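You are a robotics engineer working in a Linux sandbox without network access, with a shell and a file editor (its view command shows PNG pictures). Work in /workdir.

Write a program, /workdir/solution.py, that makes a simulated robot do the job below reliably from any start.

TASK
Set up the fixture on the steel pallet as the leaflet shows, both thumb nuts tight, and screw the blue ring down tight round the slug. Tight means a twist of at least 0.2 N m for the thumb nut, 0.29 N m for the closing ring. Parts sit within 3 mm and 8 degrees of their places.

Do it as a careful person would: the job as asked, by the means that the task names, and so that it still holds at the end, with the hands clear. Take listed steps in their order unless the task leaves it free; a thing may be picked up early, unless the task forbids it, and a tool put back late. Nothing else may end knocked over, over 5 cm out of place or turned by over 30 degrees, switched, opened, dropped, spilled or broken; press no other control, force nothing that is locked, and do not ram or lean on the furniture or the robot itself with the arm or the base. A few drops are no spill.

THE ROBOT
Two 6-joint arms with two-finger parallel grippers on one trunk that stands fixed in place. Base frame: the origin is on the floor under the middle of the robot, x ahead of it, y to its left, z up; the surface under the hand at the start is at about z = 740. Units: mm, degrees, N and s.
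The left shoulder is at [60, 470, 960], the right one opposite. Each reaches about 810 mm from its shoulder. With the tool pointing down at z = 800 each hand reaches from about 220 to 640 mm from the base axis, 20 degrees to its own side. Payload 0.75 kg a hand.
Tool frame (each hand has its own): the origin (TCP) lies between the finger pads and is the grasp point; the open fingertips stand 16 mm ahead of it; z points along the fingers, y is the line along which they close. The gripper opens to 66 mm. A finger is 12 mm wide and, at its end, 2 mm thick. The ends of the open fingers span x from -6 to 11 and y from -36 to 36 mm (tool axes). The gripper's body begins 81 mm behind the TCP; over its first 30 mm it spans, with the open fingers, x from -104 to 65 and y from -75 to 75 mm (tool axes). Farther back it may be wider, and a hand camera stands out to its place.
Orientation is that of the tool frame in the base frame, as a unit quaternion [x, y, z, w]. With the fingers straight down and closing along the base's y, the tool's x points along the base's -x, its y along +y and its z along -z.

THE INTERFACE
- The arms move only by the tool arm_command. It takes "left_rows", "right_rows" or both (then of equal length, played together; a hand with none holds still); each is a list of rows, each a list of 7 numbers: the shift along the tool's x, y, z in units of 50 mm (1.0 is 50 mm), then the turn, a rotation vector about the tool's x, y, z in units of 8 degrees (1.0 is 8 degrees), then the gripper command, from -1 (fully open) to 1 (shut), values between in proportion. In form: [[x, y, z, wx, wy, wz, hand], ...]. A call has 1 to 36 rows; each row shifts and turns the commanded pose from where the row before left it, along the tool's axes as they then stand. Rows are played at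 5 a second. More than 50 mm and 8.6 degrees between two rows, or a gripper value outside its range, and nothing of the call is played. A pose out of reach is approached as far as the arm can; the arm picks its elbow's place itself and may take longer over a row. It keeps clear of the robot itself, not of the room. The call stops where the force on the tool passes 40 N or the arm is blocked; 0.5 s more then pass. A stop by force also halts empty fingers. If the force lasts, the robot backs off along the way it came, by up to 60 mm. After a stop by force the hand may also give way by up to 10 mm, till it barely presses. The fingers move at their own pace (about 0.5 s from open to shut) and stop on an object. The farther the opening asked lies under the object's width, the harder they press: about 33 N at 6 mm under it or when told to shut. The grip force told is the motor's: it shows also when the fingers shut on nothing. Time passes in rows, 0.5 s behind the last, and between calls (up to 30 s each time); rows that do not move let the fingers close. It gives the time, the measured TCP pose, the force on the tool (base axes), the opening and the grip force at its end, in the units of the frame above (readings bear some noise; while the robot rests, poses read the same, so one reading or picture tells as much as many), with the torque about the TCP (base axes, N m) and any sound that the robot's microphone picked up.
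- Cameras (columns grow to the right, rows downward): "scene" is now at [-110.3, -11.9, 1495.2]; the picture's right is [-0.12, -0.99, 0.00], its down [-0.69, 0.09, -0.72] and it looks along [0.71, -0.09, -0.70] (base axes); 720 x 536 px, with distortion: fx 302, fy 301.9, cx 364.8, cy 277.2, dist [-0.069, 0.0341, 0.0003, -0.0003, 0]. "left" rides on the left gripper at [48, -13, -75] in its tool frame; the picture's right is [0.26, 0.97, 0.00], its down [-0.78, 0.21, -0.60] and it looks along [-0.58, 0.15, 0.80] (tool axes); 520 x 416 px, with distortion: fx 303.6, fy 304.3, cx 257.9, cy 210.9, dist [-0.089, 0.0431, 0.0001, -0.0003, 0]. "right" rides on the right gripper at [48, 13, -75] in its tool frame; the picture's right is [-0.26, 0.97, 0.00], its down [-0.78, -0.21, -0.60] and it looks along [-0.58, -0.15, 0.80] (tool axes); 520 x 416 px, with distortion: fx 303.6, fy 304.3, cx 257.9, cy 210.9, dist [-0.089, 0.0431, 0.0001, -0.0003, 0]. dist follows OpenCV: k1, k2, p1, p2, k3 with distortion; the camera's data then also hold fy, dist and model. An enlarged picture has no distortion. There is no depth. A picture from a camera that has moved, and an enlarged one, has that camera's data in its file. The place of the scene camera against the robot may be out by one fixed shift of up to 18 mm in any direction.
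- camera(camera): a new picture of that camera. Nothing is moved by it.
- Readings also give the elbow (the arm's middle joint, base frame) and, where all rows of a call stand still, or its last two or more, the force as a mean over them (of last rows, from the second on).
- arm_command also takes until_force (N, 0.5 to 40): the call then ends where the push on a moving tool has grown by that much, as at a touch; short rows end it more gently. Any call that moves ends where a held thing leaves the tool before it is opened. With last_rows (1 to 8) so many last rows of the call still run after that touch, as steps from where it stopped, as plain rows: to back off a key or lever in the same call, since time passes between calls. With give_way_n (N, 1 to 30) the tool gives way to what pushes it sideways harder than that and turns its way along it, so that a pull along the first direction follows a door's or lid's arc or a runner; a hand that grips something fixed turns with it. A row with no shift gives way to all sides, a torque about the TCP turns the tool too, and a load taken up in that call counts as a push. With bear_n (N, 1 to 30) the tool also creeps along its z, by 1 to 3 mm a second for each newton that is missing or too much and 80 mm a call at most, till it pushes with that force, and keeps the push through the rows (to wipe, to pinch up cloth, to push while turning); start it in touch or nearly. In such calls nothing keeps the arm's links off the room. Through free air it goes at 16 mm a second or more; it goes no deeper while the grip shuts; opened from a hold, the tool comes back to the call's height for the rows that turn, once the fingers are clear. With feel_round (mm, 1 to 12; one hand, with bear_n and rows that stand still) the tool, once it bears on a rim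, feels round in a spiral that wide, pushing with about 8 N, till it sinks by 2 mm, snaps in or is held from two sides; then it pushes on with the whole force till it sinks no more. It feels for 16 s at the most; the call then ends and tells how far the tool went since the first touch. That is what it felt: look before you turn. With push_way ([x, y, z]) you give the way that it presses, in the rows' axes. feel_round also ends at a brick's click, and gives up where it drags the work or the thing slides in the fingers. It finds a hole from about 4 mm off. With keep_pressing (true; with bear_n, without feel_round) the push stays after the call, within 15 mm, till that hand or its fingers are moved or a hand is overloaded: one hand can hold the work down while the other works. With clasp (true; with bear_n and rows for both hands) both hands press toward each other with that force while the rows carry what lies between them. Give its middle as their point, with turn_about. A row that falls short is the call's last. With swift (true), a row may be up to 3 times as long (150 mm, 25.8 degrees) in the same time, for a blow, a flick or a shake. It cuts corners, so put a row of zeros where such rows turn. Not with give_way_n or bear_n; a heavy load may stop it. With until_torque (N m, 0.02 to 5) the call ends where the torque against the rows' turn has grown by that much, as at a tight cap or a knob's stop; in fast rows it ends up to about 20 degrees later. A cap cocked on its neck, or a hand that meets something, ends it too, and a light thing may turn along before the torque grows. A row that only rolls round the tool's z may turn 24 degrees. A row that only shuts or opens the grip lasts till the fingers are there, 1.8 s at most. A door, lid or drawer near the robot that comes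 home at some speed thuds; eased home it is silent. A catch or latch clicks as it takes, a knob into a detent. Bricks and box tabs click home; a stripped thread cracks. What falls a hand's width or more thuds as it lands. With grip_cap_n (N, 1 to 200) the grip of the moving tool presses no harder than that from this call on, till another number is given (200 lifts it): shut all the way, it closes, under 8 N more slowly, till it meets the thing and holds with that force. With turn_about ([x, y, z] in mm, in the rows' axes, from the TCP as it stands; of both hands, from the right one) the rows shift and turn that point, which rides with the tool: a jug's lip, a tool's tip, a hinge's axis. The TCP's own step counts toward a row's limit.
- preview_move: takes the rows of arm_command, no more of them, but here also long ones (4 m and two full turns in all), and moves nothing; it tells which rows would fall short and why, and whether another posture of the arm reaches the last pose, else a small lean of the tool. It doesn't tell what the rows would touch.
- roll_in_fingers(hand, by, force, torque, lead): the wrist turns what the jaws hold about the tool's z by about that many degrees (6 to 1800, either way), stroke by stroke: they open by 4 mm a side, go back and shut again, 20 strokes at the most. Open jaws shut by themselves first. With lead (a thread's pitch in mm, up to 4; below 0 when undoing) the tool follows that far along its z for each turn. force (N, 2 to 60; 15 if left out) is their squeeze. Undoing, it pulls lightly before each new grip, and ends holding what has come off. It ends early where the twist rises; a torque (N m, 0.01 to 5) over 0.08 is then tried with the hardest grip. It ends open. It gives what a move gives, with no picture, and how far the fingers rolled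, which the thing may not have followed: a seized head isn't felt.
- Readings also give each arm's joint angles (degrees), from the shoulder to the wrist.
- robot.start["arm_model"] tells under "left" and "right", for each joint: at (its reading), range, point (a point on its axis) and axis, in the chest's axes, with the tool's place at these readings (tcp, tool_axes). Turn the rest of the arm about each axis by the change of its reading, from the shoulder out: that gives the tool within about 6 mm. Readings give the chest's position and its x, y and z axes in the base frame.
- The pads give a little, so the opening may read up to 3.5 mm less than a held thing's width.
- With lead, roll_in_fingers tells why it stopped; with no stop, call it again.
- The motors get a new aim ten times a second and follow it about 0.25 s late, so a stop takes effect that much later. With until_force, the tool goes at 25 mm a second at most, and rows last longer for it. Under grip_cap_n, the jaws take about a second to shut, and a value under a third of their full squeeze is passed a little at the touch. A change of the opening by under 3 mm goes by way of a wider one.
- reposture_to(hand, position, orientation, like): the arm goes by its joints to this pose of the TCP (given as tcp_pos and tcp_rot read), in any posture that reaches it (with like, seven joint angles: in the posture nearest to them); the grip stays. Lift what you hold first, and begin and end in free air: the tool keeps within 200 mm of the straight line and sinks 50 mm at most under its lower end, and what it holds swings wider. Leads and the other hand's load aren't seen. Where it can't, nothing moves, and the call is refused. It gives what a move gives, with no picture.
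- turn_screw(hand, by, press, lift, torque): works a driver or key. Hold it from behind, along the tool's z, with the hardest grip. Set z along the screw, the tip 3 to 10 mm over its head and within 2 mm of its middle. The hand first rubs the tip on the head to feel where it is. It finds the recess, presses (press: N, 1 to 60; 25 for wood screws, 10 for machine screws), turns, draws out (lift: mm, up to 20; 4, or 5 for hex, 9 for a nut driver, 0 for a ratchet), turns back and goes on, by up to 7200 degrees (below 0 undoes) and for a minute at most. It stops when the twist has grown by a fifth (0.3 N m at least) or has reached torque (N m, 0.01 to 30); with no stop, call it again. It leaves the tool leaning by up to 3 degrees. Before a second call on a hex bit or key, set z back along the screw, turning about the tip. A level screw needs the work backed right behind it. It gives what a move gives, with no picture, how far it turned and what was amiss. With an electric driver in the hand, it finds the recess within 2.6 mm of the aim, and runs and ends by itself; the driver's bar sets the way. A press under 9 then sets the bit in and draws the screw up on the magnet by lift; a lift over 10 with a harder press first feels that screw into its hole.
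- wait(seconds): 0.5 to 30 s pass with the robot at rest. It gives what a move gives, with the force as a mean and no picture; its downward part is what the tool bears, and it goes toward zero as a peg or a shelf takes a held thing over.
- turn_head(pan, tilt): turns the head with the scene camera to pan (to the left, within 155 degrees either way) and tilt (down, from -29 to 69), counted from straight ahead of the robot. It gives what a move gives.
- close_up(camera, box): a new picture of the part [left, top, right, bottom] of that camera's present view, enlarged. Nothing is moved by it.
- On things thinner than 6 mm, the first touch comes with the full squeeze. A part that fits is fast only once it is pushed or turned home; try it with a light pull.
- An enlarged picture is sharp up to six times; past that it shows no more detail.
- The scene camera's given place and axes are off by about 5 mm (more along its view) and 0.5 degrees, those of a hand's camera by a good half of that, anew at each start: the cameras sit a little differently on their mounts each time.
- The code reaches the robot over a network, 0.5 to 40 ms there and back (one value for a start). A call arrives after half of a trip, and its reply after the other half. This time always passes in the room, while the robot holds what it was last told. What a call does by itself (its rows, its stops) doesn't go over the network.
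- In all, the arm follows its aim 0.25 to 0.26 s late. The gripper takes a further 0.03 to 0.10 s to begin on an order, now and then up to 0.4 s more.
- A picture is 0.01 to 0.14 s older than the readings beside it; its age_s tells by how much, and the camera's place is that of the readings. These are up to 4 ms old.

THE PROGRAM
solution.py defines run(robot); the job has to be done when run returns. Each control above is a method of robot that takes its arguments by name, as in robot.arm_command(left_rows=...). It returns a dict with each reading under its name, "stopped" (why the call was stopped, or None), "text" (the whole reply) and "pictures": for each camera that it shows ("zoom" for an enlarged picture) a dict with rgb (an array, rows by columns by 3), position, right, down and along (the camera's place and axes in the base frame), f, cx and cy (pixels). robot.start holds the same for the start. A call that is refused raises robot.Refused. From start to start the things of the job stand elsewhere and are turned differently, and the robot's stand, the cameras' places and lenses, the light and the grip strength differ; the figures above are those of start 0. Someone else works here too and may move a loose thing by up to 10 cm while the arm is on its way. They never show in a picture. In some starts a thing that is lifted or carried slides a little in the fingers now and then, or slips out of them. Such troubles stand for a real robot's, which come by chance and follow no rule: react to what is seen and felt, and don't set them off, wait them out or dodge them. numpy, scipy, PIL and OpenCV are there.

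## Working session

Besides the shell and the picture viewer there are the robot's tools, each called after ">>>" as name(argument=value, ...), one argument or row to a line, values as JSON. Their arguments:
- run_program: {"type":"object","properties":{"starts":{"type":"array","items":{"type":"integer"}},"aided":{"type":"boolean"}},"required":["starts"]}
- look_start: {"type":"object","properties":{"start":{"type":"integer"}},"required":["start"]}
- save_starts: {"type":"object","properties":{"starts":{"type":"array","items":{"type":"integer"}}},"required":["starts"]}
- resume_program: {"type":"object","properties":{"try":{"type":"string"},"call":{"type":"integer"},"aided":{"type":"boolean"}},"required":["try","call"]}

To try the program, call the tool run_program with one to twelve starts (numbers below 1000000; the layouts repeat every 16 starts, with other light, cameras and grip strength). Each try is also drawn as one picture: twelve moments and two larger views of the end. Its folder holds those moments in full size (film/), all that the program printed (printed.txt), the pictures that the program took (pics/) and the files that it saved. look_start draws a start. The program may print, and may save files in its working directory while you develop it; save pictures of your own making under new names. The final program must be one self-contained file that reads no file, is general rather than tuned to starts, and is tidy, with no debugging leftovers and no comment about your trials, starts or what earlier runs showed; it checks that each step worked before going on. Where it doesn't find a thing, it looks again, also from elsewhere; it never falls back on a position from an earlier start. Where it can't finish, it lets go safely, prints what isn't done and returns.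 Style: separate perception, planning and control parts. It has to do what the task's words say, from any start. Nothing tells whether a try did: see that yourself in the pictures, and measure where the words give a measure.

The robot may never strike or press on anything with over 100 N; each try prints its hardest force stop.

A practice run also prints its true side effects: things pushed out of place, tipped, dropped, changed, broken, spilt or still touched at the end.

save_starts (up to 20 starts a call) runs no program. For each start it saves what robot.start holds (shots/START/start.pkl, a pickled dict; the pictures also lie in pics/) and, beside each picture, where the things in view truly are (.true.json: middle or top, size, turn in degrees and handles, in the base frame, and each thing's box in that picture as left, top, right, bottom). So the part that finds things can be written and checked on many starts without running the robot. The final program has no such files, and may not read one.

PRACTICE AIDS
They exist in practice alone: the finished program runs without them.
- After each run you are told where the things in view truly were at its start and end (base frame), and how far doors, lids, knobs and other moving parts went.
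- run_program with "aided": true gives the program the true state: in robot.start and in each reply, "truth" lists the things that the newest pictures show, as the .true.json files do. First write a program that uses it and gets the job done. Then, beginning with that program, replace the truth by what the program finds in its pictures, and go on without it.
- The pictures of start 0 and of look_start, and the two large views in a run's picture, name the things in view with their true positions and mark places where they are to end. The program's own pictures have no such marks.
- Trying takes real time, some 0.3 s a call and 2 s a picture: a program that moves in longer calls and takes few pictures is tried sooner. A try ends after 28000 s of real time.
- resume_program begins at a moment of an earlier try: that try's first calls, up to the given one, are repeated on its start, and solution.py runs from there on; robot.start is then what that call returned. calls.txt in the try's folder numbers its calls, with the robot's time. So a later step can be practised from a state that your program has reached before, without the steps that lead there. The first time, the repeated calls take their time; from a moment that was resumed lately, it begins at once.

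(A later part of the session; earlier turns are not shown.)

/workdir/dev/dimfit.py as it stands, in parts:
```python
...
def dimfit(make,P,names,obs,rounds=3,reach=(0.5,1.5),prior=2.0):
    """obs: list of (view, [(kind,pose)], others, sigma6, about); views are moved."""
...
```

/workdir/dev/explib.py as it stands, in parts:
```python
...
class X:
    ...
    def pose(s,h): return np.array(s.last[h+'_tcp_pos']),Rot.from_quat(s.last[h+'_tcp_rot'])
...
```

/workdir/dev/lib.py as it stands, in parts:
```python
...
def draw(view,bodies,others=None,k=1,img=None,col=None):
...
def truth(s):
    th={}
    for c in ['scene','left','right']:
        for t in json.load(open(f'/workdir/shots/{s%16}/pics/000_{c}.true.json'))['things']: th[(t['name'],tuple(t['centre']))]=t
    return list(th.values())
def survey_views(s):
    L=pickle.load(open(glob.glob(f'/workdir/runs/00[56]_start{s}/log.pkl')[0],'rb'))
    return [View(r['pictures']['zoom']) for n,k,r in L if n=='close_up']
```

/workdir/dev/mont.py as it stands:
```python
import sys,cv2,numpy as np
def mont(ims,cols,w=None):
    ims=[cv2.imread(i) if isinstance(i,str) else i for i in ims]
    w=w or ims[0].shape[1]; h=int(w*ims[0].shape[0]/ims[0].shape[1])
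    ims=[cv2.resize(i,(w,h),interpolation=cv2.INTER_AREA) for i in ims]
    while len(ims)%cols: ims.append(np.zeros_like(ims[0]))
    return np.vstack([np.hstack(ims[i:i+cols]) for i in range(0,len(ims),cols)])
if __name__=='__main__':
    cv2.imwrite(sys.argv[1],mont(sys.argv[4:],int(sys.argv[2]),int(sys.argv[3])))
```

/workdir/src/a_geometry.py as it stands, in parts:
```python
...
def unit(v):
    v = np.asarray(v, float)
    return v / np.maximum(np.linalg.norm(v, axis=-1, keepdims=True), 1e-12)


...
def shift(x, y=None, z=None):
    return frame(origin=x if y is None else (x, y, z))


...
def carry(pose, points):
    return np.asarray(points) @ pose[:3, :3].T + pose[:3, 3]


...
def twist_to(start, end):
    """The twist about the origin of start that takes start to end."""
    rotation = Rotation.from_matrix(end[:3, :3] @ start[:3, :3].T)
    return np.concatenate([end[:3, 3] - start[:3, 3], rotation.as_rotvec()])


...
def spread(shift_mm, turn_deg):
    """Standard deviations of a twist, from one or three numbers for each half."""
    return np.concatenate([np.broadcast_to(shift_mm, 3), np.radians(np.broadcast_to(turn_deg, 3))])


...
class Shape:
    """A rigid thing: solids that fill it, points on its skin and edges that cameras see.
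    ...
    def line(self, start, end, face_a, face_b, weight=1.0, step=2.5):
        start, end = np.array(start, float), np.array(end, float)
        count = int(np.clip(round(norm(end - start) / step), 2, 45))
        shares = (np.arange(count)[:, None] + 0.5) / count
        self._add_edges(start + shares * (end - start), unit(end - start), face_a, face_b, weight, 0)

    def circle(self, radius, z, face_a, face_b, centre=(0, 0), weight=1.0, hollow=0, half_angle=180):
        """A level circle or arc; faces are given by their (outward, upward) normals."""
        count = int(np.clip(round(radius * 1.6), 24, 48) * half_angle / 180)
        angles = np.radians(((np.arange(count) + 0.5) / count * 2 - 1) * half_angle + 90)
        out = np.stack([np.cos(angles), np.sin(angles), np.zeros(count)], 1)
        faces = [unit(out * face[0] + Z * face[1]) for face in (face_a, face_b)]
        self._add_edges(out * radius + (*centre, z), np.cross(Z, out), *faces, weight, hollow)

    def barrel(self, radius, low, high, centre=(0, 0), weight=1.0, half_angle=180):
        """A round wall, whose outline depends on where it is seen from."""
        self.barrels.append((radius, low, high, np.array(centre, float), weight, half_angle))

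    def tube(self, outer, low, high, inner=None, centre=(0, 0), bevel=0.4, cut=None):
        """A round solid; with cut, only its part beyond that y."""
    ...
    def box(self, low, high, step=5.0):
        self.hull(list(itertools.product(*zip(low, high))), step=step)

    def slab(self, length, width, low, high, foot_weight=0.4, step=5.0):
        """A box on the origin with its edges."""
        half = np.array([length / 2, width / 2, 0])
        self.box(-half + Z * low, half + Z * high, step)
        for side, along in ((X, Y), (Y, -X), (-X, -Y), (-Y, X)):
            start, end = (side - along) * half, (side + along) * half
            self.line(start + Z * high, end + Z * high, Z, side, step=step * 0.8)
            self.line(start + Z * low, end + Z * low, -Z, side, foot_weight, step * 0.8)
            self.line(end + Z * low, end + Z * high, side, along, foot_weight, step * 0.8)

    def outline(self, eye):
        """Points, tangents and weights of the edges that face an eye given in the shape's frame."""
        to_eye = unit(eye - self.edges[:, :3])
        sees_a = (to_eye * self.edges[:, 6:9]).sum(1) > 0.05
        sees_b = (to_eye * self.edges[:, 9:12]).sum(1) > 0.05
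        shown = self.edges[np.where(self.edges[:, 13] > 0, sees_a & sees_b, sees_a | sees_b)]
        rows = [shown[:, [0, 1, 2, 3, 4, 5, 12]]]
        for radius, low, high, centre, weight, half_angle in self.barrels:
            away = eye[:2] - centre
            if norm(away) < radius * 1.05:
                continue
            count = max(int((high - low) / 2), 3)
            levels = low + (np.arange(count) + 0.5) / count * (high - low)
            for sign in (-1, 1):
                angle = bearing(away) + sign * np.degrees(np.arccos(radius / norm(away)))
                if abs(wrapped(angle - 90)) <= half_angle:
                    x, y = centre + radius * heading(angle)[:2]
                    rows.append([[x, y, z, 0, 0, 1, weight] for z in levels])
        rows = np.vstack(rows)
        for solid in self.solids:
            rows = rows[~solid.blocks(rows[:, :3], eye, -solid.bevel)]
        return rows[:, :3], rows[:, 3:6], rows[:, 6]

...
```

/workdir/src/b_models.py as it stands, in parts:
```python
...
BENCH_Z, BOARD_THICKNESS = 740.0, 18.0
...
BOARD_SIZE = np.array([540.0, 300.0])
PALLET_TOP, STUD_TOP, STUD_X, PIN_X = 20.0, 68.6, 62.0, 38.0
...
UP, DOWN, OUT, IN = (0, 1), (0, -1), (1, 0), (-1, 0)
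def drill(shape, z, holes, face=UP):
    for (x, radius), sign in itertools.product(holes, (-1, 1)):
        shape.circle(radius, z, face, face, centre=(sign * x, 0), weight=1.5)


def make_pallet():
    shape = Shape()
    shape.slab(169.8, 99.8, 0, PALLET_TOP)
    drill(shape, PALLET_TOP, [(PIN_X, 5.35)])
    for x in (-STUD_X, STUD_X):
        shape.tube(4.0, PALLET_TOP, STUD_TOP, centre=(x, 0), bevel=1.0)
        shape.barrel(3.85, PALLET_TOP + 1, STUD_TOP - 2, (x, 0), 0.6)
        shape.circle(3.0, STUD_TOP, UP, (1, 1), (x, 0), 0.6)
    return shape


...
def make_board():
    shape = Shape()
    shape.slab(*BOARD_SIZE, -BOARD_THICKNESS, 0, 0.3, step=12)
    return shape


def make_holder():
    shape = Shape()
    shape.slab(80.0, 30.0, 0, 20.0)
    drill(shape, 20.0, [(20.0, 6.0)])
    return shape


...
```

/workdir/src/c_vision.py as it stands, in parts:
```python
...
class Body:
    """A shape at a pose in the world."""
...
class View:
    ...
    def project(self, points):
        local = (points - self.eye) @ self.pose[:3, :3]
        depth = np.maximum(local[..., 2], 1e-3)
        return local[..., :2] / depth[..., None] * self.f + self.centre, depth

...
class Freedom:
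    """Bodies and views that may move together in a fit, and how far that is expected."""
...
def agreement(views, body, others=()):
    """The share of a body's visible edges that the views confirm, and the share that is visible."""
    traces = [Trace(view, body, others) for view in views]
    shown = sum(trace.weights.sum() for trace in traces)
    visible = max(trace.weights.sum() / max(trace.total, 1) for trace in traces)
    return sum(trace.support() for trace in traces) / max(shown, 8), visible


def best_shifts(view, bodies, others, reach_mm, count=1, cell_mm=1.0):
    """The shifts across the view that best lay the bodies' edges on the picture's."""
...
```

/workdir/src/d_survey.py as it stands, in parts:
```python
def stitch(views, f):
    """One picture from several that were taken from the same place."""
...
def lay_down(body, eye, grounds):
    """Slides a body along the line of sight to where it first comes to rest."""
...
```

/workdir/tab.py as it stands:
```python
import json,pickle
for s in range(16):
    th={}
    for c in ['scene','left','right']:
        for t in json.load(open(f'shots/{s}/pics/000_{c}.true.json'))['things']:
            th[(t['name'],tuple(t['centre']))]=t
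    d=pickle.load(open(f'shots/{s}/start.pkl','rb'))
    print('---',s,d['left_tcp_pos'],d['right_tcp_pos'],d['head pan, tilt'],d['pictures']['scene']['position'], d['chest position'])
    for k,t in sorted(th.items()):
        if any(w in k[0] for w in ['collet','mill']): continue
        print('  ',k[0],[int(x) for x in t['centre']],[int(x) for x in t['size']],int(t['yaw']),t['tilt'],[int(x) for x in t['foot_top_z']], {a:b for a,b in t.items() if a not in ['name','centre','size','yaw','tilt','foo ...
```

```bash
cd /workdir && python3 tab.py | head -230
```

```text
--- 0 [342.1, 92.4, 1028.5] [372.9, -188.7, 1018.2] [-7.0, 44.1] [-110.3  -11.9 1495.2] [0.1, -0.1, 960.0]
   chuck body [541, 228, 775] [150, 56, 36] -93 13 [740, 809] 
   closing ring [445, -339, 765] [58, 58, 30] 173 25 [738, 793] 
   dowel pin [284, 174, 778] [10, 10, 40] 12 0 [758, 798] 
   dowel pin [330, -83, 778] [10, 10, 40] 179 0 [758, 798] 
   fixture kit board [410, -50, 759] [540, 300, 38] -90 0 [740, 778] 
   riser plate [395, 135, 765] [150, 56, 14] -90 0 [758, 772] 
   slim aluminium slug [534, -77, 787] [25, 25, 58] 17 0 [758, 816] 
   soft jaw [400, -260, 777] [36, 16, 38] -90 0 [758, 796] 
   soft jaw [400, -185, 777] [36, 16, 38] -90 0 [758, 796] 
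   steel pallet [400, -50, 792] [170, 100, 69] -90 0 [758, 827] 
   thumb nut [487, -65, 766] [26, 26, 17] 14 0 [758, 775] 
   thumb nut [533, -345, 748] [26, 26, 17] 95 0 [740, 757] 
--- 1 [336.7, 109.1, 974.9] [373.3, -189.2, 1013.2] [8.5, 49.7] [-116.8   13.4 1486. ] [-0.2, -0.1, 960.2]
   chuck body [554, 88, 776] [150, 56, 36] 96 0 [758, 794] 
   closing ring [584, -204, 773] [58, 58, 30] 154 0 [758, 788] 
   dowel pin [320, -109, 778] [10, 10, 40] -105 0 [758, 798] 
   dowel pin [369, -3, 778] [10, 10, 40] -20 0 [758, 798] 
   fixture kit board [460, 0, 759] [540, 300, 38] -90 0 [740, 778] 
   fixture leaflet [765, 66, 873] [420, 193, 265] -87 0 [740, 1005] 
   riser plate [459, 202, 765] [150, 56, 14] -99 0 [758, 772] 
   slim aluminium slug [276, 36, 753] [25, 25, 58] -91 90 [735, 770] 
   soft jaw [450, -210, 777] [36, 16, 38] -90 0 [758, 796] 
   soft jaw [450, -135, 777] [36, 16, 38] -90 0 [758, 796] 
   steel pallet [450, 0, 792] [170, 100, 69] -90 0 [758, 827] 
   thumb nut [327, -219, 766] [26, 26, 17] -82 0 [758, 775] 
   thumb nut [489, -199, 766] [26, 26, 17] -169 0 [758, 775] 
--- 2 [344.3, 83.1, 1042.6] [325.9, -262.9, 1086.3] [-2.9, 44.3] [-109.8   -4.9 1495. ] [0.0, -0.1, 960.0]
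   chuck body [582, 219, 776] [150, 56, 36] 178 0 [758, 794] 
   closing ring [315, -172, 773] [58, 58, 30] -107 0 [758, 788] 
   dowel pin [347, -24, 778] [10, 10, 40] 150 0 [758, 798] 
   dowel pin [380, -202, 778] [10, 10, 40] 134 0 [758, 798] 
   fixture kit board [460, -50, 759] [540, 300, 38] -90 0 [740, 778] 
   riser plate [450, 164, 765] [150, 56, 14] -78 0 [758, 772] 
   slim aluminium slug [411, -353, 752] [25, 25, 58] 0 90 [738, 767] 
   soft jaw [450, -260, 777] [36, 16, 38] -90 0 [758, 796] 
   soft jaw [450, -185, 777] [36, 16, 38] -90 0 [758, 796] 
   steel pallet [450, -50, 792] [170, 100, 69] -90 0 [758, 827] 
   thumb nut [333, -337, 748] [26, 26, 17] -134 0 [740, 757] 
   thumb nut [622, -308, 751] [26, 26, 17] -49 46 [733, 770] 
--- 3 [354.1, 222.5, 1079.8] [346.6, -71.5, 1008.5] [-0.4, 42.8] [-1.0820e+02 -7.0000e-01  1.4975e+03] [-0.0, 0.0, 960.1]
   chuck body [555, 125, 776] [150, 56, 36] -80 0 [758, 794] 
   closing ring [294, 3, 773] [58, 58, 30] -180 0 [758, 788] 
   dowel pin [308, 190, 778] [10, 10, 40] 180 0 [758, 798] 
   dowel pin [443, -64, 778] [10, 10, 40] 172 0 [758, 798] 
   fixture kit board [410, 50, 759] [540, 300, 38] -90 0 [740, 778] 
   riser plate [409, 323, 765] [150, 56, 14] -99 13 [740, 789] 
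   slim aluminium slug [295, 109, 787] [25, 25, 58] -136 0 [758, 816] 
   soft jaw [400, -160, 777] [36, 16, 38] -90 0 [758, 796] 
   soft jaw [400, -85, 777] [36, 16, 38] -90 0 [758, 796] 
   steel pallet [400, 50, 792] [170, 100, 69] -90 0 [758, 827] 
   thumb nut [452, -105, 766] [26, 26, 17] 51 0 [758, 775] 
   thumb nut [536, -202, 766] [26, 26, 17] 107 0 [758, 775] 
--- 4 [377.0, 181.6, 975.1] [283.3, -61.0, 1045.3] [9.7, 47.0] [-114.    16.  1490.5] [0.2, 0.1, 960.1]
   chuck body [635, 161, 768] [150, 56, 36] 94 20 [740, 796] 
   closing ring [529, -202, 773] [58, 58, 30] -160 0 [758, 788] 
   dowel pin [333, 281, 778] [10, 10, 40] 109 0 [758, 798] 
   dowel pin [412, 249, 778] [10, 10, 40] 80 0 [758, 798] 
   fixture kit board [460, 50, 759] [540, 300, 38] -90 0 [740, 778] 
   fixture leaflet [794, 127, 873] [420, 193, 265] -92 0 [740, 1005] 
   riser plate [507, 227, 765] [150, 56, 14] -84 0 [758, 772] 
   slim aluminium slug [397, 165, 787] [25, 25, 58] -135 0 [758, 816] 
   soft jaw [450, -160, 777] [36, 16, 38] -90 0 [758, 796] 
   soft jaw [450, -85, 777] [36, 16, 38] -90 0 [758, 796] 
   steel pallet [450, 50, 792] [170, 100, 69] -90 0 [758, 827] 
   thumb nut [446, -240, 748] [26, 26, 17] -163 0 [740, 757] 
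   thumb nut [605, -49, 766] [26, 26, 17] 146 0 [758, 775] 
--- 5 [383.7, 165.4, 975.0] [333.7, -117.9, 999.9] [-2.9, 59.9] [-129.6   -3.9 1471. ] [-0.1, -0.0, 960.1]
   chuck body [577, 253, 776] [150, 56, 36] 85 0 [758, 794] 
   closing ring [608, 111, 773] [58, 58, 30] 152 0 [758, 788] 
   dowel pin [362, 30, 778] [10, 10, 40] -169 0 [758, 798] 
   dowel pin [417, -46, 778] [10, 10, 40] 78 0 [758, 798] 
   fixture kit board [460, 100, 759] [540, 300, 38] -90 0 [740, 778] 
   riser plate [445, 285, 765] [150, 56, 14] -90 0 [758, 772] 
   slim aluminium slug [399, -142, 787] [25, 25, 58] -51 0 [758, 816] 
   soft jaw [450, -110, 777] [36, 16, 38] -90 0 [758, 796] 
   soft jaw [450, -35, 777] [36, 16, 38] -90 0 [758, 796] 
   steel pallet [450, 100, 792] [170, 100, 69] -90 0 [758, 827] 
   thumb nut [299, -103, 752] [26, 26, 17] 42 47 [733, 770] 
   thumb nut [518, -152, 766] [26, 26, 17] -25 0 [758, 775] 
--- 6 [286.2, 49.1, 1056.2] [361.1, -211.2, 1018.6] [-15.1, 53.6] [-123.7  -22.4 1480. ] [-0.2, -0.0, 959.9]
   chuck body [550, 54, 776] [150, 56, 36] 78 0 [758, 794] 
   closing ring [576, -75, 767] [58, 58, 30] 103 28 [737, 797] 
   dowel pin [286, 112, 778] [10, 10, 40] 42 0 [758, 798] 
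   dowel pin [304, 58, 778] [10, 10, 40] 28 0 [758, 798] 
   fixture kit board [410, -50, 759] [540, 300, 38] -90 0 [740, 778] 
   fixture leaflet [745, -114, 873] [420, 193, 265] -89 0 [740, 1005] 
   riser plate [395, 135, 765] [150, 56, 14] -90 0 [758, 772] 
   slim aluminium slug [577, -174, 769] [25, 25, 58] -46 0 [740, 798] 
   soft jaw [400, -260, 777] [36, 16, 38] -90 0 [758, 796] 
   soft jaw [400, -185, 777] [36, 16, 38] -90 0 [758, 796] 
   steel pallet [400, -50, 792] [170, 100, 69] -90 0 [758, 827] 
   thumb nut [304, -135, 766] [26, 26, 17] 148 0 [758, 775] 
   thumb nut [337, -307, 766] [26, 26, 17] -104 0 [758, 775] 
--- 7 [335.2, 114.8, 1019.2] [422.8, -289.1, 1013.3] [6.4, 52.2] [-119.4    9.8 1482.2] [0.0, -0.1, 960.0]
   chuck body [508, 73, 776] [150, 56, 36] 93 0 [758, 794] 
   closing ring [572, -193, 768] [58, 58, 30] 120 34 [733, 803] 
   dowel pin [288, 171, 778] [10, 10, 40] -62 0 [758, 798] 
   dowel pin [289, 209, 778] [10, 10, 40] -46 0 [758, 798] 
   fixture kit board [410, -50, 759] [540, 300, 38] -90 0 [740, 778] 
   riser plate [402, 250, 760] [150, 56, 14] 79 10 [740, 780] 
   slim aluminium slug [466, -270, 787] [25, 25, 58] 25 0 [758, 816] 
   soft jaw [400, -260, 777] [36, 16, 38] -90 0 [758, 796] 
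   soft jaw [400, -185, 777] [36, 16, 38] -90 0 [758, 796] 
   steel pallet [400, -50, 792] [170, 100, 69] -90 0 [758, 827] 
   thumb nut [511, -337, 748] [26, 26, 17] -120 0 [740, 757] 
   thumb nut [585, -286, 748] [26, 26, 17] 55 0 [740, 757] 
   yellow banded spot drill [557, 399, 781] [6, 6, 75] -90 0 [744, 819] 
--- 8 [350.8, 50.4, 995.2] [320.2, -269.6, 1086.7] [-4.0, 58.6] [-127.8   -5.5 1472.7] [0.1, 0.1, 959.8]
   chuck body [619, 98, 774] [150, 56, 36] 104 22 [740, 808] 
   closing ring [400, -275, 773] [58, 58, 30] 180 0 [758, 788] 
   dowel pin [365, -55, 778] [10, 10, 40] -90 0 [758, 798] 
   dowel pin [567, -119, 778] [10, 10, 40] -92 0 [758, 798] 
   fixture kit board [460, -100, 759] [540, 300, 38] -90 0 [740, 778] 
   riser plate [380, 180, 760] [150, 56, 14] -180 30 [740, 781] 
   slim aluminium slug [262, -270, 752] [25, 25, 58] -90 90 [735, 770] 
   soft jaw [450, -310, 777] [36, 16, 38] -90 0 [758, 796] 
   soft jaw [450, -235, 777] [36, 16, 38] -90 0 [758, 796] 
   steel pallet [450, -100, 792] [170, 100, 69] -90 0 [758, 827] 
   thumb nut [434, 43, 766] [26, 26, 17] 103 0 [758, 775] 
   thumb nut [532, -172, 766] [26, 26, 17] -19 0 [758, 775] 
   yellow banded spot drill [607, 349, 781] [6, 6, 75] -90 0 [744, 819] 
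--- 9 [337.4, 106.1, 974.8] [330.1, -128.9, 995.3] [-5.7, 60.6] [-130.9   -7.5 1470.1] [-0.0, -0.0, 960.0]
   chuck body [588, 126, 776] [150, 56, 36] -84 0 [758, 794] 
   closing ring [602, -143, 773] [58, 58, 30] -105 0 [758, 788] 
   dowel pin [330, 141, 778] [10, 10, 40] -80 0 [758, 798] 
   dowel pin [395, 177, 778] [10, 10, 40] 127 0 [758, 798] 
   fixture kit board [460, 0, 759] [540, 300, 38] -90 0 [740, 778] 
   riser plate [464, 268, 765] [150, 56, 14] 139 0 [758, 772] 
   slim aluminium slug [290, -186, 769] [25, 25, 58] 164 0 [740, 798] 
   soft jaw [450, -210, 777] [36, 16, 38] -90 0 [758, 796] 
   soft jaw [450, -135, 777] [36, 16, 38] -90 0 [758, 796] 
   steel pallet [450, 0, 792] [170, 100, 69] -90 0 [758, 827] 
   thumb nut [347, 76, 766] [26, 26, 17] 152 0 [758, 775] 
   thumb nut [356, -248, 766] [26, 26, 17] 75 0 [758, 775] 
--- 10 [361.6, 210.3, 1019.7] [330.4, -128.1, 1004.1] [0.6, 45.5] [-1.110e+02  1.000e+00  1.493e+03] [-0.1, 0.0, 960.0]
   chuck body [548, 265, 776] [150, 56, 36] -109 0 [758, 794] 
   closing ring [622, -54, 768] [58, 58, 30] 56 34 [733, 803] 
   dowel pin [322, 197, 778] [10, 10, 40] -19 0 [758, 798] 
   dowel pin [336, 259, 778] [10, 10, 40] 87 0 [758, 798] 
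   fixture kit board [460, 0, 759] [540, 300, 38] -90 0 [740, 778] 
   riser plate [448, 212, 765] [150, 56, 14] -96 0 [758, 772] 
   slim aluminium slug [314, 60, 787] [25, 25, 58] -5 0 [758, 816] 
   soft jaw [450, -210, 777] [36, 16, 38] -90 0 [758, 796] 
   soft jaw [450, -135, 777] [36, 16, 38] -90 0 [758, 796] 
   steel pallet [450, 0, 792] [170, 100, 69] -90 0 [758, 827] 
   thumb nut [346, -39, 766] [26, 26, 17] -119 0 [758, 775] 
   thumb nut [638, -223, 748] [26, 26, 17] 8 0 [740, 757] 
   yellow banded spot drill [607, 449, 781] [6, 6, 75] -90 0 [744, 819] 
--- 11 [461.8, 337.2, 1018.2] [282.8, -64.8, 1054.6] [17.9, 54.9] [-126.5   26.  1478.1] [0.2, 0.0, 960.0]
   chuck body [544, 379, 776] [150, 56, 36] -132 0 [758, 794] 
   closing ring [511, -10, 773] [58, 58, 30] 105 0 [758, 788] 
   dowel pin [504, 190, 778] [10, 10, 40] 34 0 [758, 798] 
   dowel pin [550, 166, 778] [10, 10, 40] 25 0 [758, 798] 
   fixture kit board [410, 150, 759] [540, 300, 38] -90 0 [740, 778] 
   riser plate [379, 387, 765] [150, 56, 14] 98 0 [758, 772] 
   slim aluminium slug [365, 19, 787] [25, 25, 58] -89 0 [758, 816] 
   soft jaw [400, -60, 777] [36, 16, 38] -90 0 [758, 796] 
   soft jaw [400, 15, 777] [36, 16, 38] -90 0 [758, 796] 
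   steel pallet [400, 150, 792] [170, 100, 69] -90 0 [758, 827] 
   thumb nut [241, -79, 748] [26, 26, 17] -178 0 [740, 757] 
   thumb nut [451, -81, 766] [26, 26, 17] -120 0 [758, 775] 
--- 12 [353.4, 17.1, 973.4] [437.0, -295.4, 1002.2] [-8.2, 51.6] [-119.1  -12.7 1483.1] [0.0, -0.1, 960.0]
   chuck body [541, 44, 776] [150, 56, 36] -179 0 [758, 794] 
   closing ring [553, -99, 773] [58, 58, 30] -121 0 [758, 788] 
   dowel pin [331, -130, 778] [10, 10, 40] -25 0 [758, 798] 
   dowel pin [491, -65, 778] [10, 10, 40] -136 0 [758, 798] 
   fixture kit board [410, -50, 759] [540, 300, 38] -90 0 [740, 778] 
   fixture leaflet [730, 75, 873] [420, 193, 265] -90 0 [740, 1005] 
   riser plate [348, 244, 759] [150, 56, 14] 18 14 [740, 778] 
   slim aluminium slug [444, -262, 787] [25, 25, 58] 9 0 [758, 816] 
   soft jaw [400, -260, 777] [36, 16, 38] -90 0 [758, 796] 
   soft jaw [400, -185, 777] [36, 16, 38] -90 0 [758, 796] 
   steel pallet [400, -50, 792] [170, 100, 69] -90 0 [758, 827] 
   thumb nut [358, -273, 766] [26, 26, 17] -159 0 [758, 775] 
   thumb nut [548, -303, 766] [26, 26, 17] -1 0 [758, 775] 
--- 13 [410.6, 271.8, 1003.2] [337.3, -107.6, 1009.1] [9.6, 55.7] [-124.7   13.9 1477. ] [0.0, -0.0, 960.0]
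   chuck body [510, 288, 776] [150, 56, 36] 51 0 [758, 794] 
   closing ring [263, -225, 765] [58, 58, 30] 102 24 [735, 795] 
   dowel pin [289, 188, 778] [10, 10, 40] -116 0 [758, 798] 
   dowel pin [322, 50, 778] [10, 10, 40] 175 0 [758, 798] 
   fixture kit board [410, 50, 759] [540, 300, 38] -90 0 [740, 778] 
   riser plate [395, 235, 765] [150, 56, 14] -90 0 [758, 772] 
   slim aluminium slug [475, -146, 787] [25, 25, 58] -75 0 [758, 816] 
   soft jaw [400, -160, 777] [36, 16, 38] -90 0 [758, 796] 
   soft jaw [400, -85, 777] [36, 16, 38] -90 0 [758, 796] 
   steel pallet [400, 50, 792] [170, 100, 69] -90 0 [758, 827] 
   thumb nut [536, -39, 766] [26, 26, 17] 35 0 [758, 775] 
   thumb nut [573, 63, 751] [26, 26, 17] 36 44 [733, 769] 
   yellow banded spot drill [557, 499, 781] [6, 6, 75] -90 0 [744, 819] 
--- 14 [406.1, 257.2, 998.6] [286.4, -47.9, 1066.7] [15.6, 55.5] [-126.3   22.6 1477.2] [0.0, -0.1, 960.0]
   chuck body [541, 16, 776] [150, 56, 36] -97 0 [758, 794] 
   closing ring [528, -173, 773] [58, 58, 30] 92 0 [758, 788] 
   dowel pin [470, 215, 778] [10, 10, 40] -169 0 [758, 798] 
   dowel pin [511, 215, 778] [10, 10, 40] -15 0 [758, 798] 
   fixture kit board [410, 50, 759] [540, 300, 38] -90 0 [740, 778] 
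   riser plate [495, 315, 765] [150, 56, 14] -27 0 [758, 772] 
   slim aluminium slug [550, 171, 787] [25, 25, 58] 94 0 [758, 816] 
   soft jaw [400, -160, 777] [36, 16, 38] -90 0 [758, 796] 
   soft jaw [400, -85, 777] [36, 16, 38] -90 0 [758, 796] 
   steel pallet [400, 50, 792] [170, 100, 69] -90 0 [758, 827] 
   thumb nut [352, -160, 766] [26, 26, 17] 86 0 [758, 775] 
   thumb nut [417, -262, 748] [26, 26, 17] -85 180 [740, 757] 
   yellow banded spot drill [557, 499, 781] [6, 6, 75] -90 0 [744, 819] 
--- 15 [271.8, 101.5, 1059.6] [357.9, -215.3, 1052.3] [-8.0, 51.5] [-118.9  -12.4 1483.3] [0.0, 0.1, 960.2]
   chuck body [609, 257, 776] [150, 56, 36] 105 0 [758, 794] 
   closing ring [583, 20, 773] [58, 58, 30] 59 0 [758, 788] 
   dowel pin [328, 105, 778] [10, 10, 40] 147 0 [758, 798] 
   dowel pin [543, 86, 778] [10, 10, 40] 111 0 [758, 798] 
   fixture kit board [460, 0, 759] [540, 300, 38] -90 0 [740, 778] 
   riser plate [406, 192, 765] [150, 56, 14] 90 0 [758, 772] 
   slim aluminium slug [591, -157, 787] [25, 25, 58] 148 0 [758, 816] 
   soft jaw [450, -210, 777] [36, 16, 38] -90 0 [758, 796] 
   soft jaw [450, -135, 777] [36, 16, 38] -90 0 [758, 796] 
   steel pallet [450, 0, 792] [170, 100, 69] -90 0 [758, 827] 
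   thumb nut [328, -152, 766] [26, 26, 17] 10 0 [758, 775] 
   thumb nut [530, -183, 766] [26, 26, 17] 44 0 [758, 775] 
```

View /workdir/start0/pics/000_scene.png

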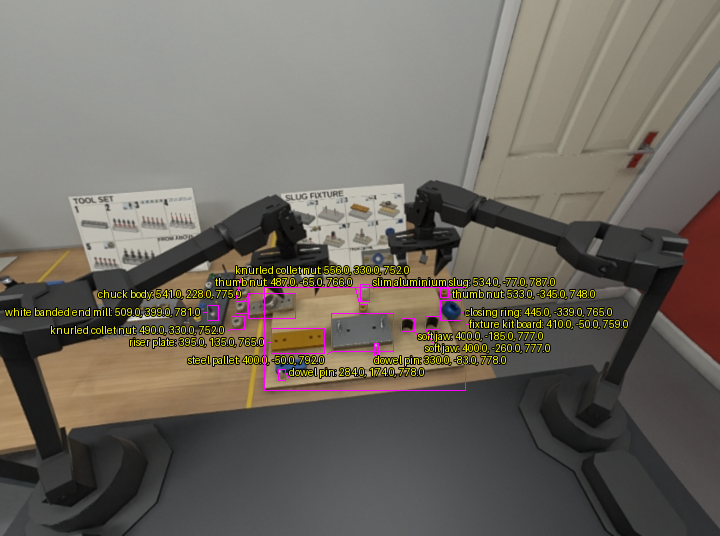

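```bash
cd /workdir/dev && cat > t7.py <<'EOF'
from lib import *
ims=[]
for s in (0,8):
    v=stitch(survey_views(s),1250); print(v.rgb.shape); ims.append(v.rgb[...,::-1])
cv2.imwrite('/workdir/v/a.png',np.vstack([i[:600,:1100] for i in ims]))
EOF
python3 t7.py; ls /workdir/runs/004_start0/pics | head -80; ls /workdir/runs/007_start1/pics | grep png | tr '\n' ' '
```

```text
(754, 1505, 3)
(660, 1319, 3)
000_left.json
000_left.png
000_right.json
000_right.png
000_scene.json
000_scene.png
052_right.json
052_right.png
054_right.json
054_right.png
057_right.json
057_right.png
059_right.json
059_right.png
061_right.json
061_right.png
064_right.json
064_right.png
067_right.json
067_right.png
069_right.json
069_right.png
071_zoom.json
071_zoom.png
074_zoom.json
074_zoom.png
076_zoom.json
076_zoom.png
079_zoom.json
079_zoom.png
081_zoom.json
081_zoom.png
083_zoom.json
083_zoom.png
085_zoom.json
085_zoom.png
088_zoom.json
088_zoom.png
091_zoom.json
091_zoom.png
094_zoom.json
094_zoom.png
096_zoom.json
096_zoom.png
097_zoom.json
097_zoom.png
099_zoom.json
099_zoom.png
100_zoom.json
100_zoom.png
000_left.png 000_right.png 000_scene.png 006_zoom.png 009_zoom.png 011_zoom.png 014_zoom.png 019_zoom.png 021_zoom.png 023_zoom.png 026_zoom.png 029_zoom.png 032_zoom.png 034_zoom.png 036_zoom.png 038_zoom.png 039_zoom.png 042_zoom.png 043_zoom.png 045_zoom.png 046_zoom.png 048_zoom.png 051_zoom.png 053_zoom.png 055_zoom.png 058_zoom.png 060_zoom.png 065_zoom.png 067_zoom.png 069_zoom.png 072_zoom.png 075_zoom.png 078_zoom.png 
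```

View /workdir/v/a.png

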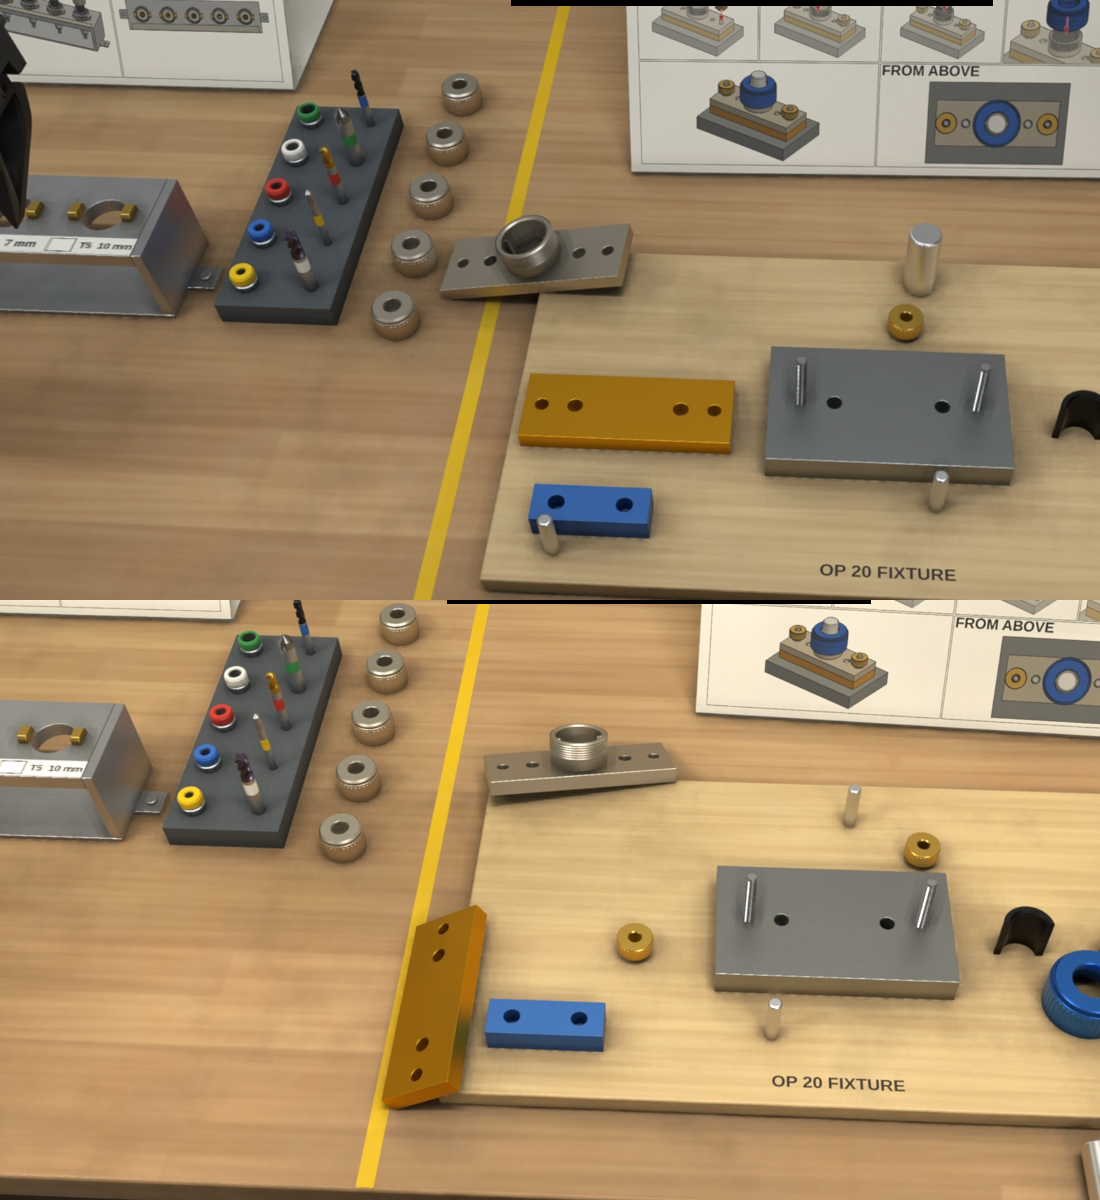

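```bash
cd /workdir/dev && cat > t7.py <<'EOF'
from lib import *
import os
print(os.path.exists('/tmp/cal0.pkl'))
ims=[]
for s in (1,3,9,14):
    V=survey_views(s); v=stitch(V,2100); pose,wood,pal,board,hold=pickle.load(open(f'/tmp/cal{s}.pkl','rb')); v.pose=pose
    B=[Body('pallet',pal),Body('board',board),Body('holder',hold)]
    im=draw(v,B,k=2)
    for p,w,h in ((B[2].middle,330,230),(carry(board,(250,130,0)),230,230),(carry(pal,(60,40,20)),230,230)):
        u=(v.project(p)[0]*2).astype(int); ims.append(cv2.getRectSubPix(im,(400,260),(float(u[0]),float(u[1]))))
cv2.imwrite('/workdir/v/a.png',np.vstack([np.hstack(ims[i:i+3]) for i in range(0,12,3)]))
print(truth(0)[0])
EOF
python3 t7.py
```

```text
True
{'name': 'dowel pin', 'centre': [330.0, -83.0, 778.0], 'size': [10.0, 10.0, 40.0], 'yaw': 179.0, 'tilt': 0, 'foot_top_z': [758.0, 798.0]}
```

View /workdir/v/a.png

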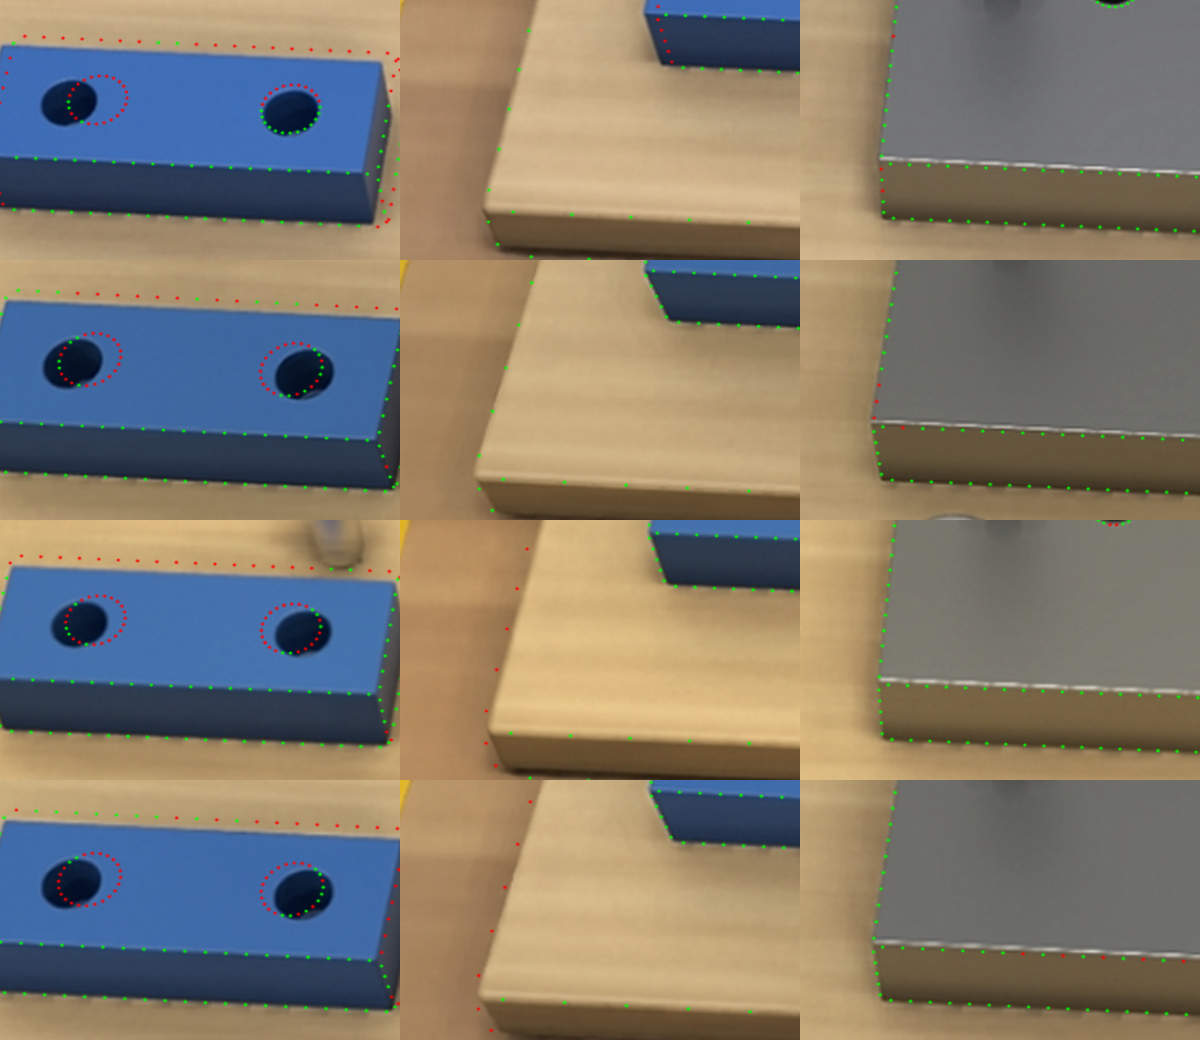

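```bash
cd /workdir && python3 - <<'EOF'
import re
p='src/a_geometry.py'; s=open(p).read()
old=s[s.index("    def slab(self"):s.index("    def outline(self")]
new='''    def slab(self, length, width, low, high, chamfer=0.0, foot_weight=0.4, step=5.0):
        """A box on the origin with its edges; a chamfer gives the top two of them."""
        half = np.array([length / 2, width / 2, 0])
        self.box(-half + Z * low, half + Z * high, step)
        self.solids[-1].bevel += chamfer / 2
        for side, along in ((X, Y), (Y, -X), (-X, -Y), (-Y, X)):
            start, end = (side - along) * half, (side + along) * half
            slope = unit(Z + side)
            tops = [(-side * chamfer, Z, slope), (-Z * chamfer, slope, side)] if chamfer else [(0, Z, side)]
            for inset, face_a, face_b in tops:
                self.line(start + Z * high + inset, end + Z * high + inset, face_a, face_b, step=step * 0.8 * len(tops))
            self.line(start + Z * low, end + Z * low, -Z, side, foot_weight, step * 0.8)
            self.line(end + Z * low, end + Z * high, side, along, foot_weight, step * 0.8)

'''
s=s.replace(old,new); open(p,'w').write(s)
p='src/b_models.py'; s=open(p).read()
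s=s.replace("shape.slab(*BOARD_SIZE, -BOARD_THICKNESS, 0, 0.3, step=12)","shape.slab(*BOARD_SIZE, -BOARD_THICKNESS, 0, 1.0, 0.3, step=10)")
s=s.replace("shape.slab(80.0, 30.0, 0, 20.0)\n    drill(shape, 20.0, [(20.0, 6.0)])","shape.slab(80.0, 26.0, 0, 20.0)\n    drill(shape, 20.0, [(23.0, 6.0)])")
s=s.replace("shape.slab(169.8, 99.8, 0, PALLET_TOP)","shape.slab(170.0, 100.0, 0, PALLET_TOP, 0.6)")
open(p,'w').write(s)
EOF
cd dev && cat > t7.py <<'EOF'
from dimfit import *
def make(P):
    a=Shape(); a.slab(P['pl'],P['pw'],P['p0'],20,P['pc']); drill(a,20,[(38,P['ph'])])
    for x in (-62,62):
        a.tube(4.0,20,P['st'],centre=(x,0),bevel=1.0); a.barrel(3.85,21,P['st']-2,(x,0),0.6); a.circle(3.0,P['st'],UP,(1,1),(x,0),.6)
    b=Shape(); b.slab(P['bl'],P['bw'],P['b0'],0,P['bc'],.3,step=10); b.edges[:,0]+=P['bx']; b.edges[:,1]+=P['by']
    h=Shape(); h.slab(P['hl'],P['hw'],0,P['ht']); drill(h,P['ht'],[(P['hx'],P['hr'])])
    return dict(pallet=a,board=b,holder=h)
P=dict(pl=170,pw=100,p0=0,pc=.6,ph=5.35,st=68.6,bl=540,bw=300,b0=-18,bc=1,bx=0,by=0,hl=80,hw=26,ht=20,hx=23,hr=6)
obs=[]
for s in range(0,16,2):
    V=survey_views(s); v=stitch(V,1700); T0=v.pose.copy(); pose,wood,pal,board,hold=pickle.load(open(f'/tmp/cal{s}.pkl','rb'))
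    pal=Body('pallet',pal); board=Body('board',board)
    best=None
    for dz in (-16,-8,0,8,16):
        v.pose=shift(T0[:3,2]*dz)@T0
        v.pose=shift(-best_shifts(v,[pal],[],35,cell_mm=2)[0][1])@v.pose
        fit([v],[pal,board],[Freedom([v],pal.middle,spread(15,.7))],[pal,board],((4,4),)*2+WIDE)
        sc=sum(agreement([v],b,[pal,board])[0] for b in (pal,board))
        if best is None or sc>best[0]: best=(sc,v.pose.copy())
    v.pose=best[1]
    hold=Body('holder',hold); hold.pose=shift(best_shifts(v,[hold],[],25,cell_mm=1.5)[0][1])@hold.pose; hold=lay_down(hold,v.eye,[board])
    fit([v],[hold],[Freedom([hold],hold.middle,spread((5,5,.01),(.01,.01,3)))])
    tw=twist_to(T0,v.pose); print(s,tw[:3],np.degrees(tw[3:]),[round(agreement([v],b,[pal,board])[0],2) for b in (pal,board,hold)],hold.middle-pal.middle)
    obs.append((v,[('pallet',pal.pose),('board',board.pose),('holder',hold.pose)],[],spread(10,.5),pal.middle))
P=dimfit(make,P,[k for k in P if k not in('bl','bw')],obs,4)
EOF
time python3 t7.py
```

```text
0 [-0.73  5.6  14.26] [0.59 1.11 0.04] [np.float64(0.76), np.float64(0.5), np.float64(0.55)] [-91.09 199.95 -24.24]
2 [10.94  0.42 11.89] [-0.29  0.99  0.22] [np.float64(0.76), np.float64(0.48), np.float64(0.57)] [-91.13 199.76 -24.24]
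4 [10.24 -9.44 25.28] [ 0.08  0.72 -0.09] [np.float64(0.78), np.float64(0.5), np.float64(0.55)] [-91.15 199.84 -24.24]
6 [23.28 -0.47 10.21] [-0.22  0.9   0.05] [np.float64(0.78), np.float64(0.45), np.float64(0.56)] [-91.   200.03 -24.24]
8 [15.94  3.77  8.36] [-0.36  0.86 -0.62] [np.float64(0.73), np.float64(0.46), np.float64(0.56)] [-91.23 199.59 -24.24]
10 [-4.79  3.6  17.47] [-0.49  0.91  0.05] [np.float64(0.77), np.float64(0.47), np.float64(0.55)] [-91.16 199.34 -24.24]
12 [-2.   11.57  9.38] [-0.68  0.8  -0.11] [np.float64(0.77), np.float64(0.5), np.float64(0.56)] [-91.24 199.46 -24.24]
14 [13.07  7.04  6.69] [-0.39  0.95 -0.19] [np.float64(0.76), np.float64(0.49), np.float64(0.58)] [-91.04 199.84 -24.24]
pl=170.07(0.08)  pw=99.61(0.08)  p0=-1.32(0.11)  pc=0.03(0.04)  ph=5.14(0.03)  st=68.13(0.11)  b0=-17.16(0.14)  bc=0.48(0.05)  bx=0.07(0.08)  by=0.81(0.06)  hl=79.57(0.09)  hw=27.50(0.07)  ht=20.40(0.10)  hx=22.96(0.03)  hr=5.47(0.02)
real	0m12.671s
user	0m12.057s
sys	0m1.186s
```

```bash
cd /workdir/dev && cat > t8.py <<'EOF'
from lib import *
ims=[]
for s in (1,3,9,14):
    V=survey_views(s); v=stitch(V,2100); pose,wood,pal,board,hold=pickle.load(open(f'/tmp/cal{s}.pkl','rb')); v.pose=pose
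    B=[Body('pallet',pal),Body('board',board),Body('holder',hold)]
    im=draw(v,B,k=4)
    for p in (carry(board,(-20,-150,0)),carry(board,(-262,-140,0)),carry(board,(-262,140,0)),carry(pal,(80,-45,20))):
        u=(v.project(p)[0]*4).astype(int); ims.append(cv2.getRectSubPix(im,(320,260),(float(u[0]),float(u[1]))))
cv2.imwrite('/workdir/v/a.png',np.vstack([np.hstack(ims[i:i+4]) for i in range(0,16,4)]))
EOF
python3 t8.py
```

```text
(no output)
```

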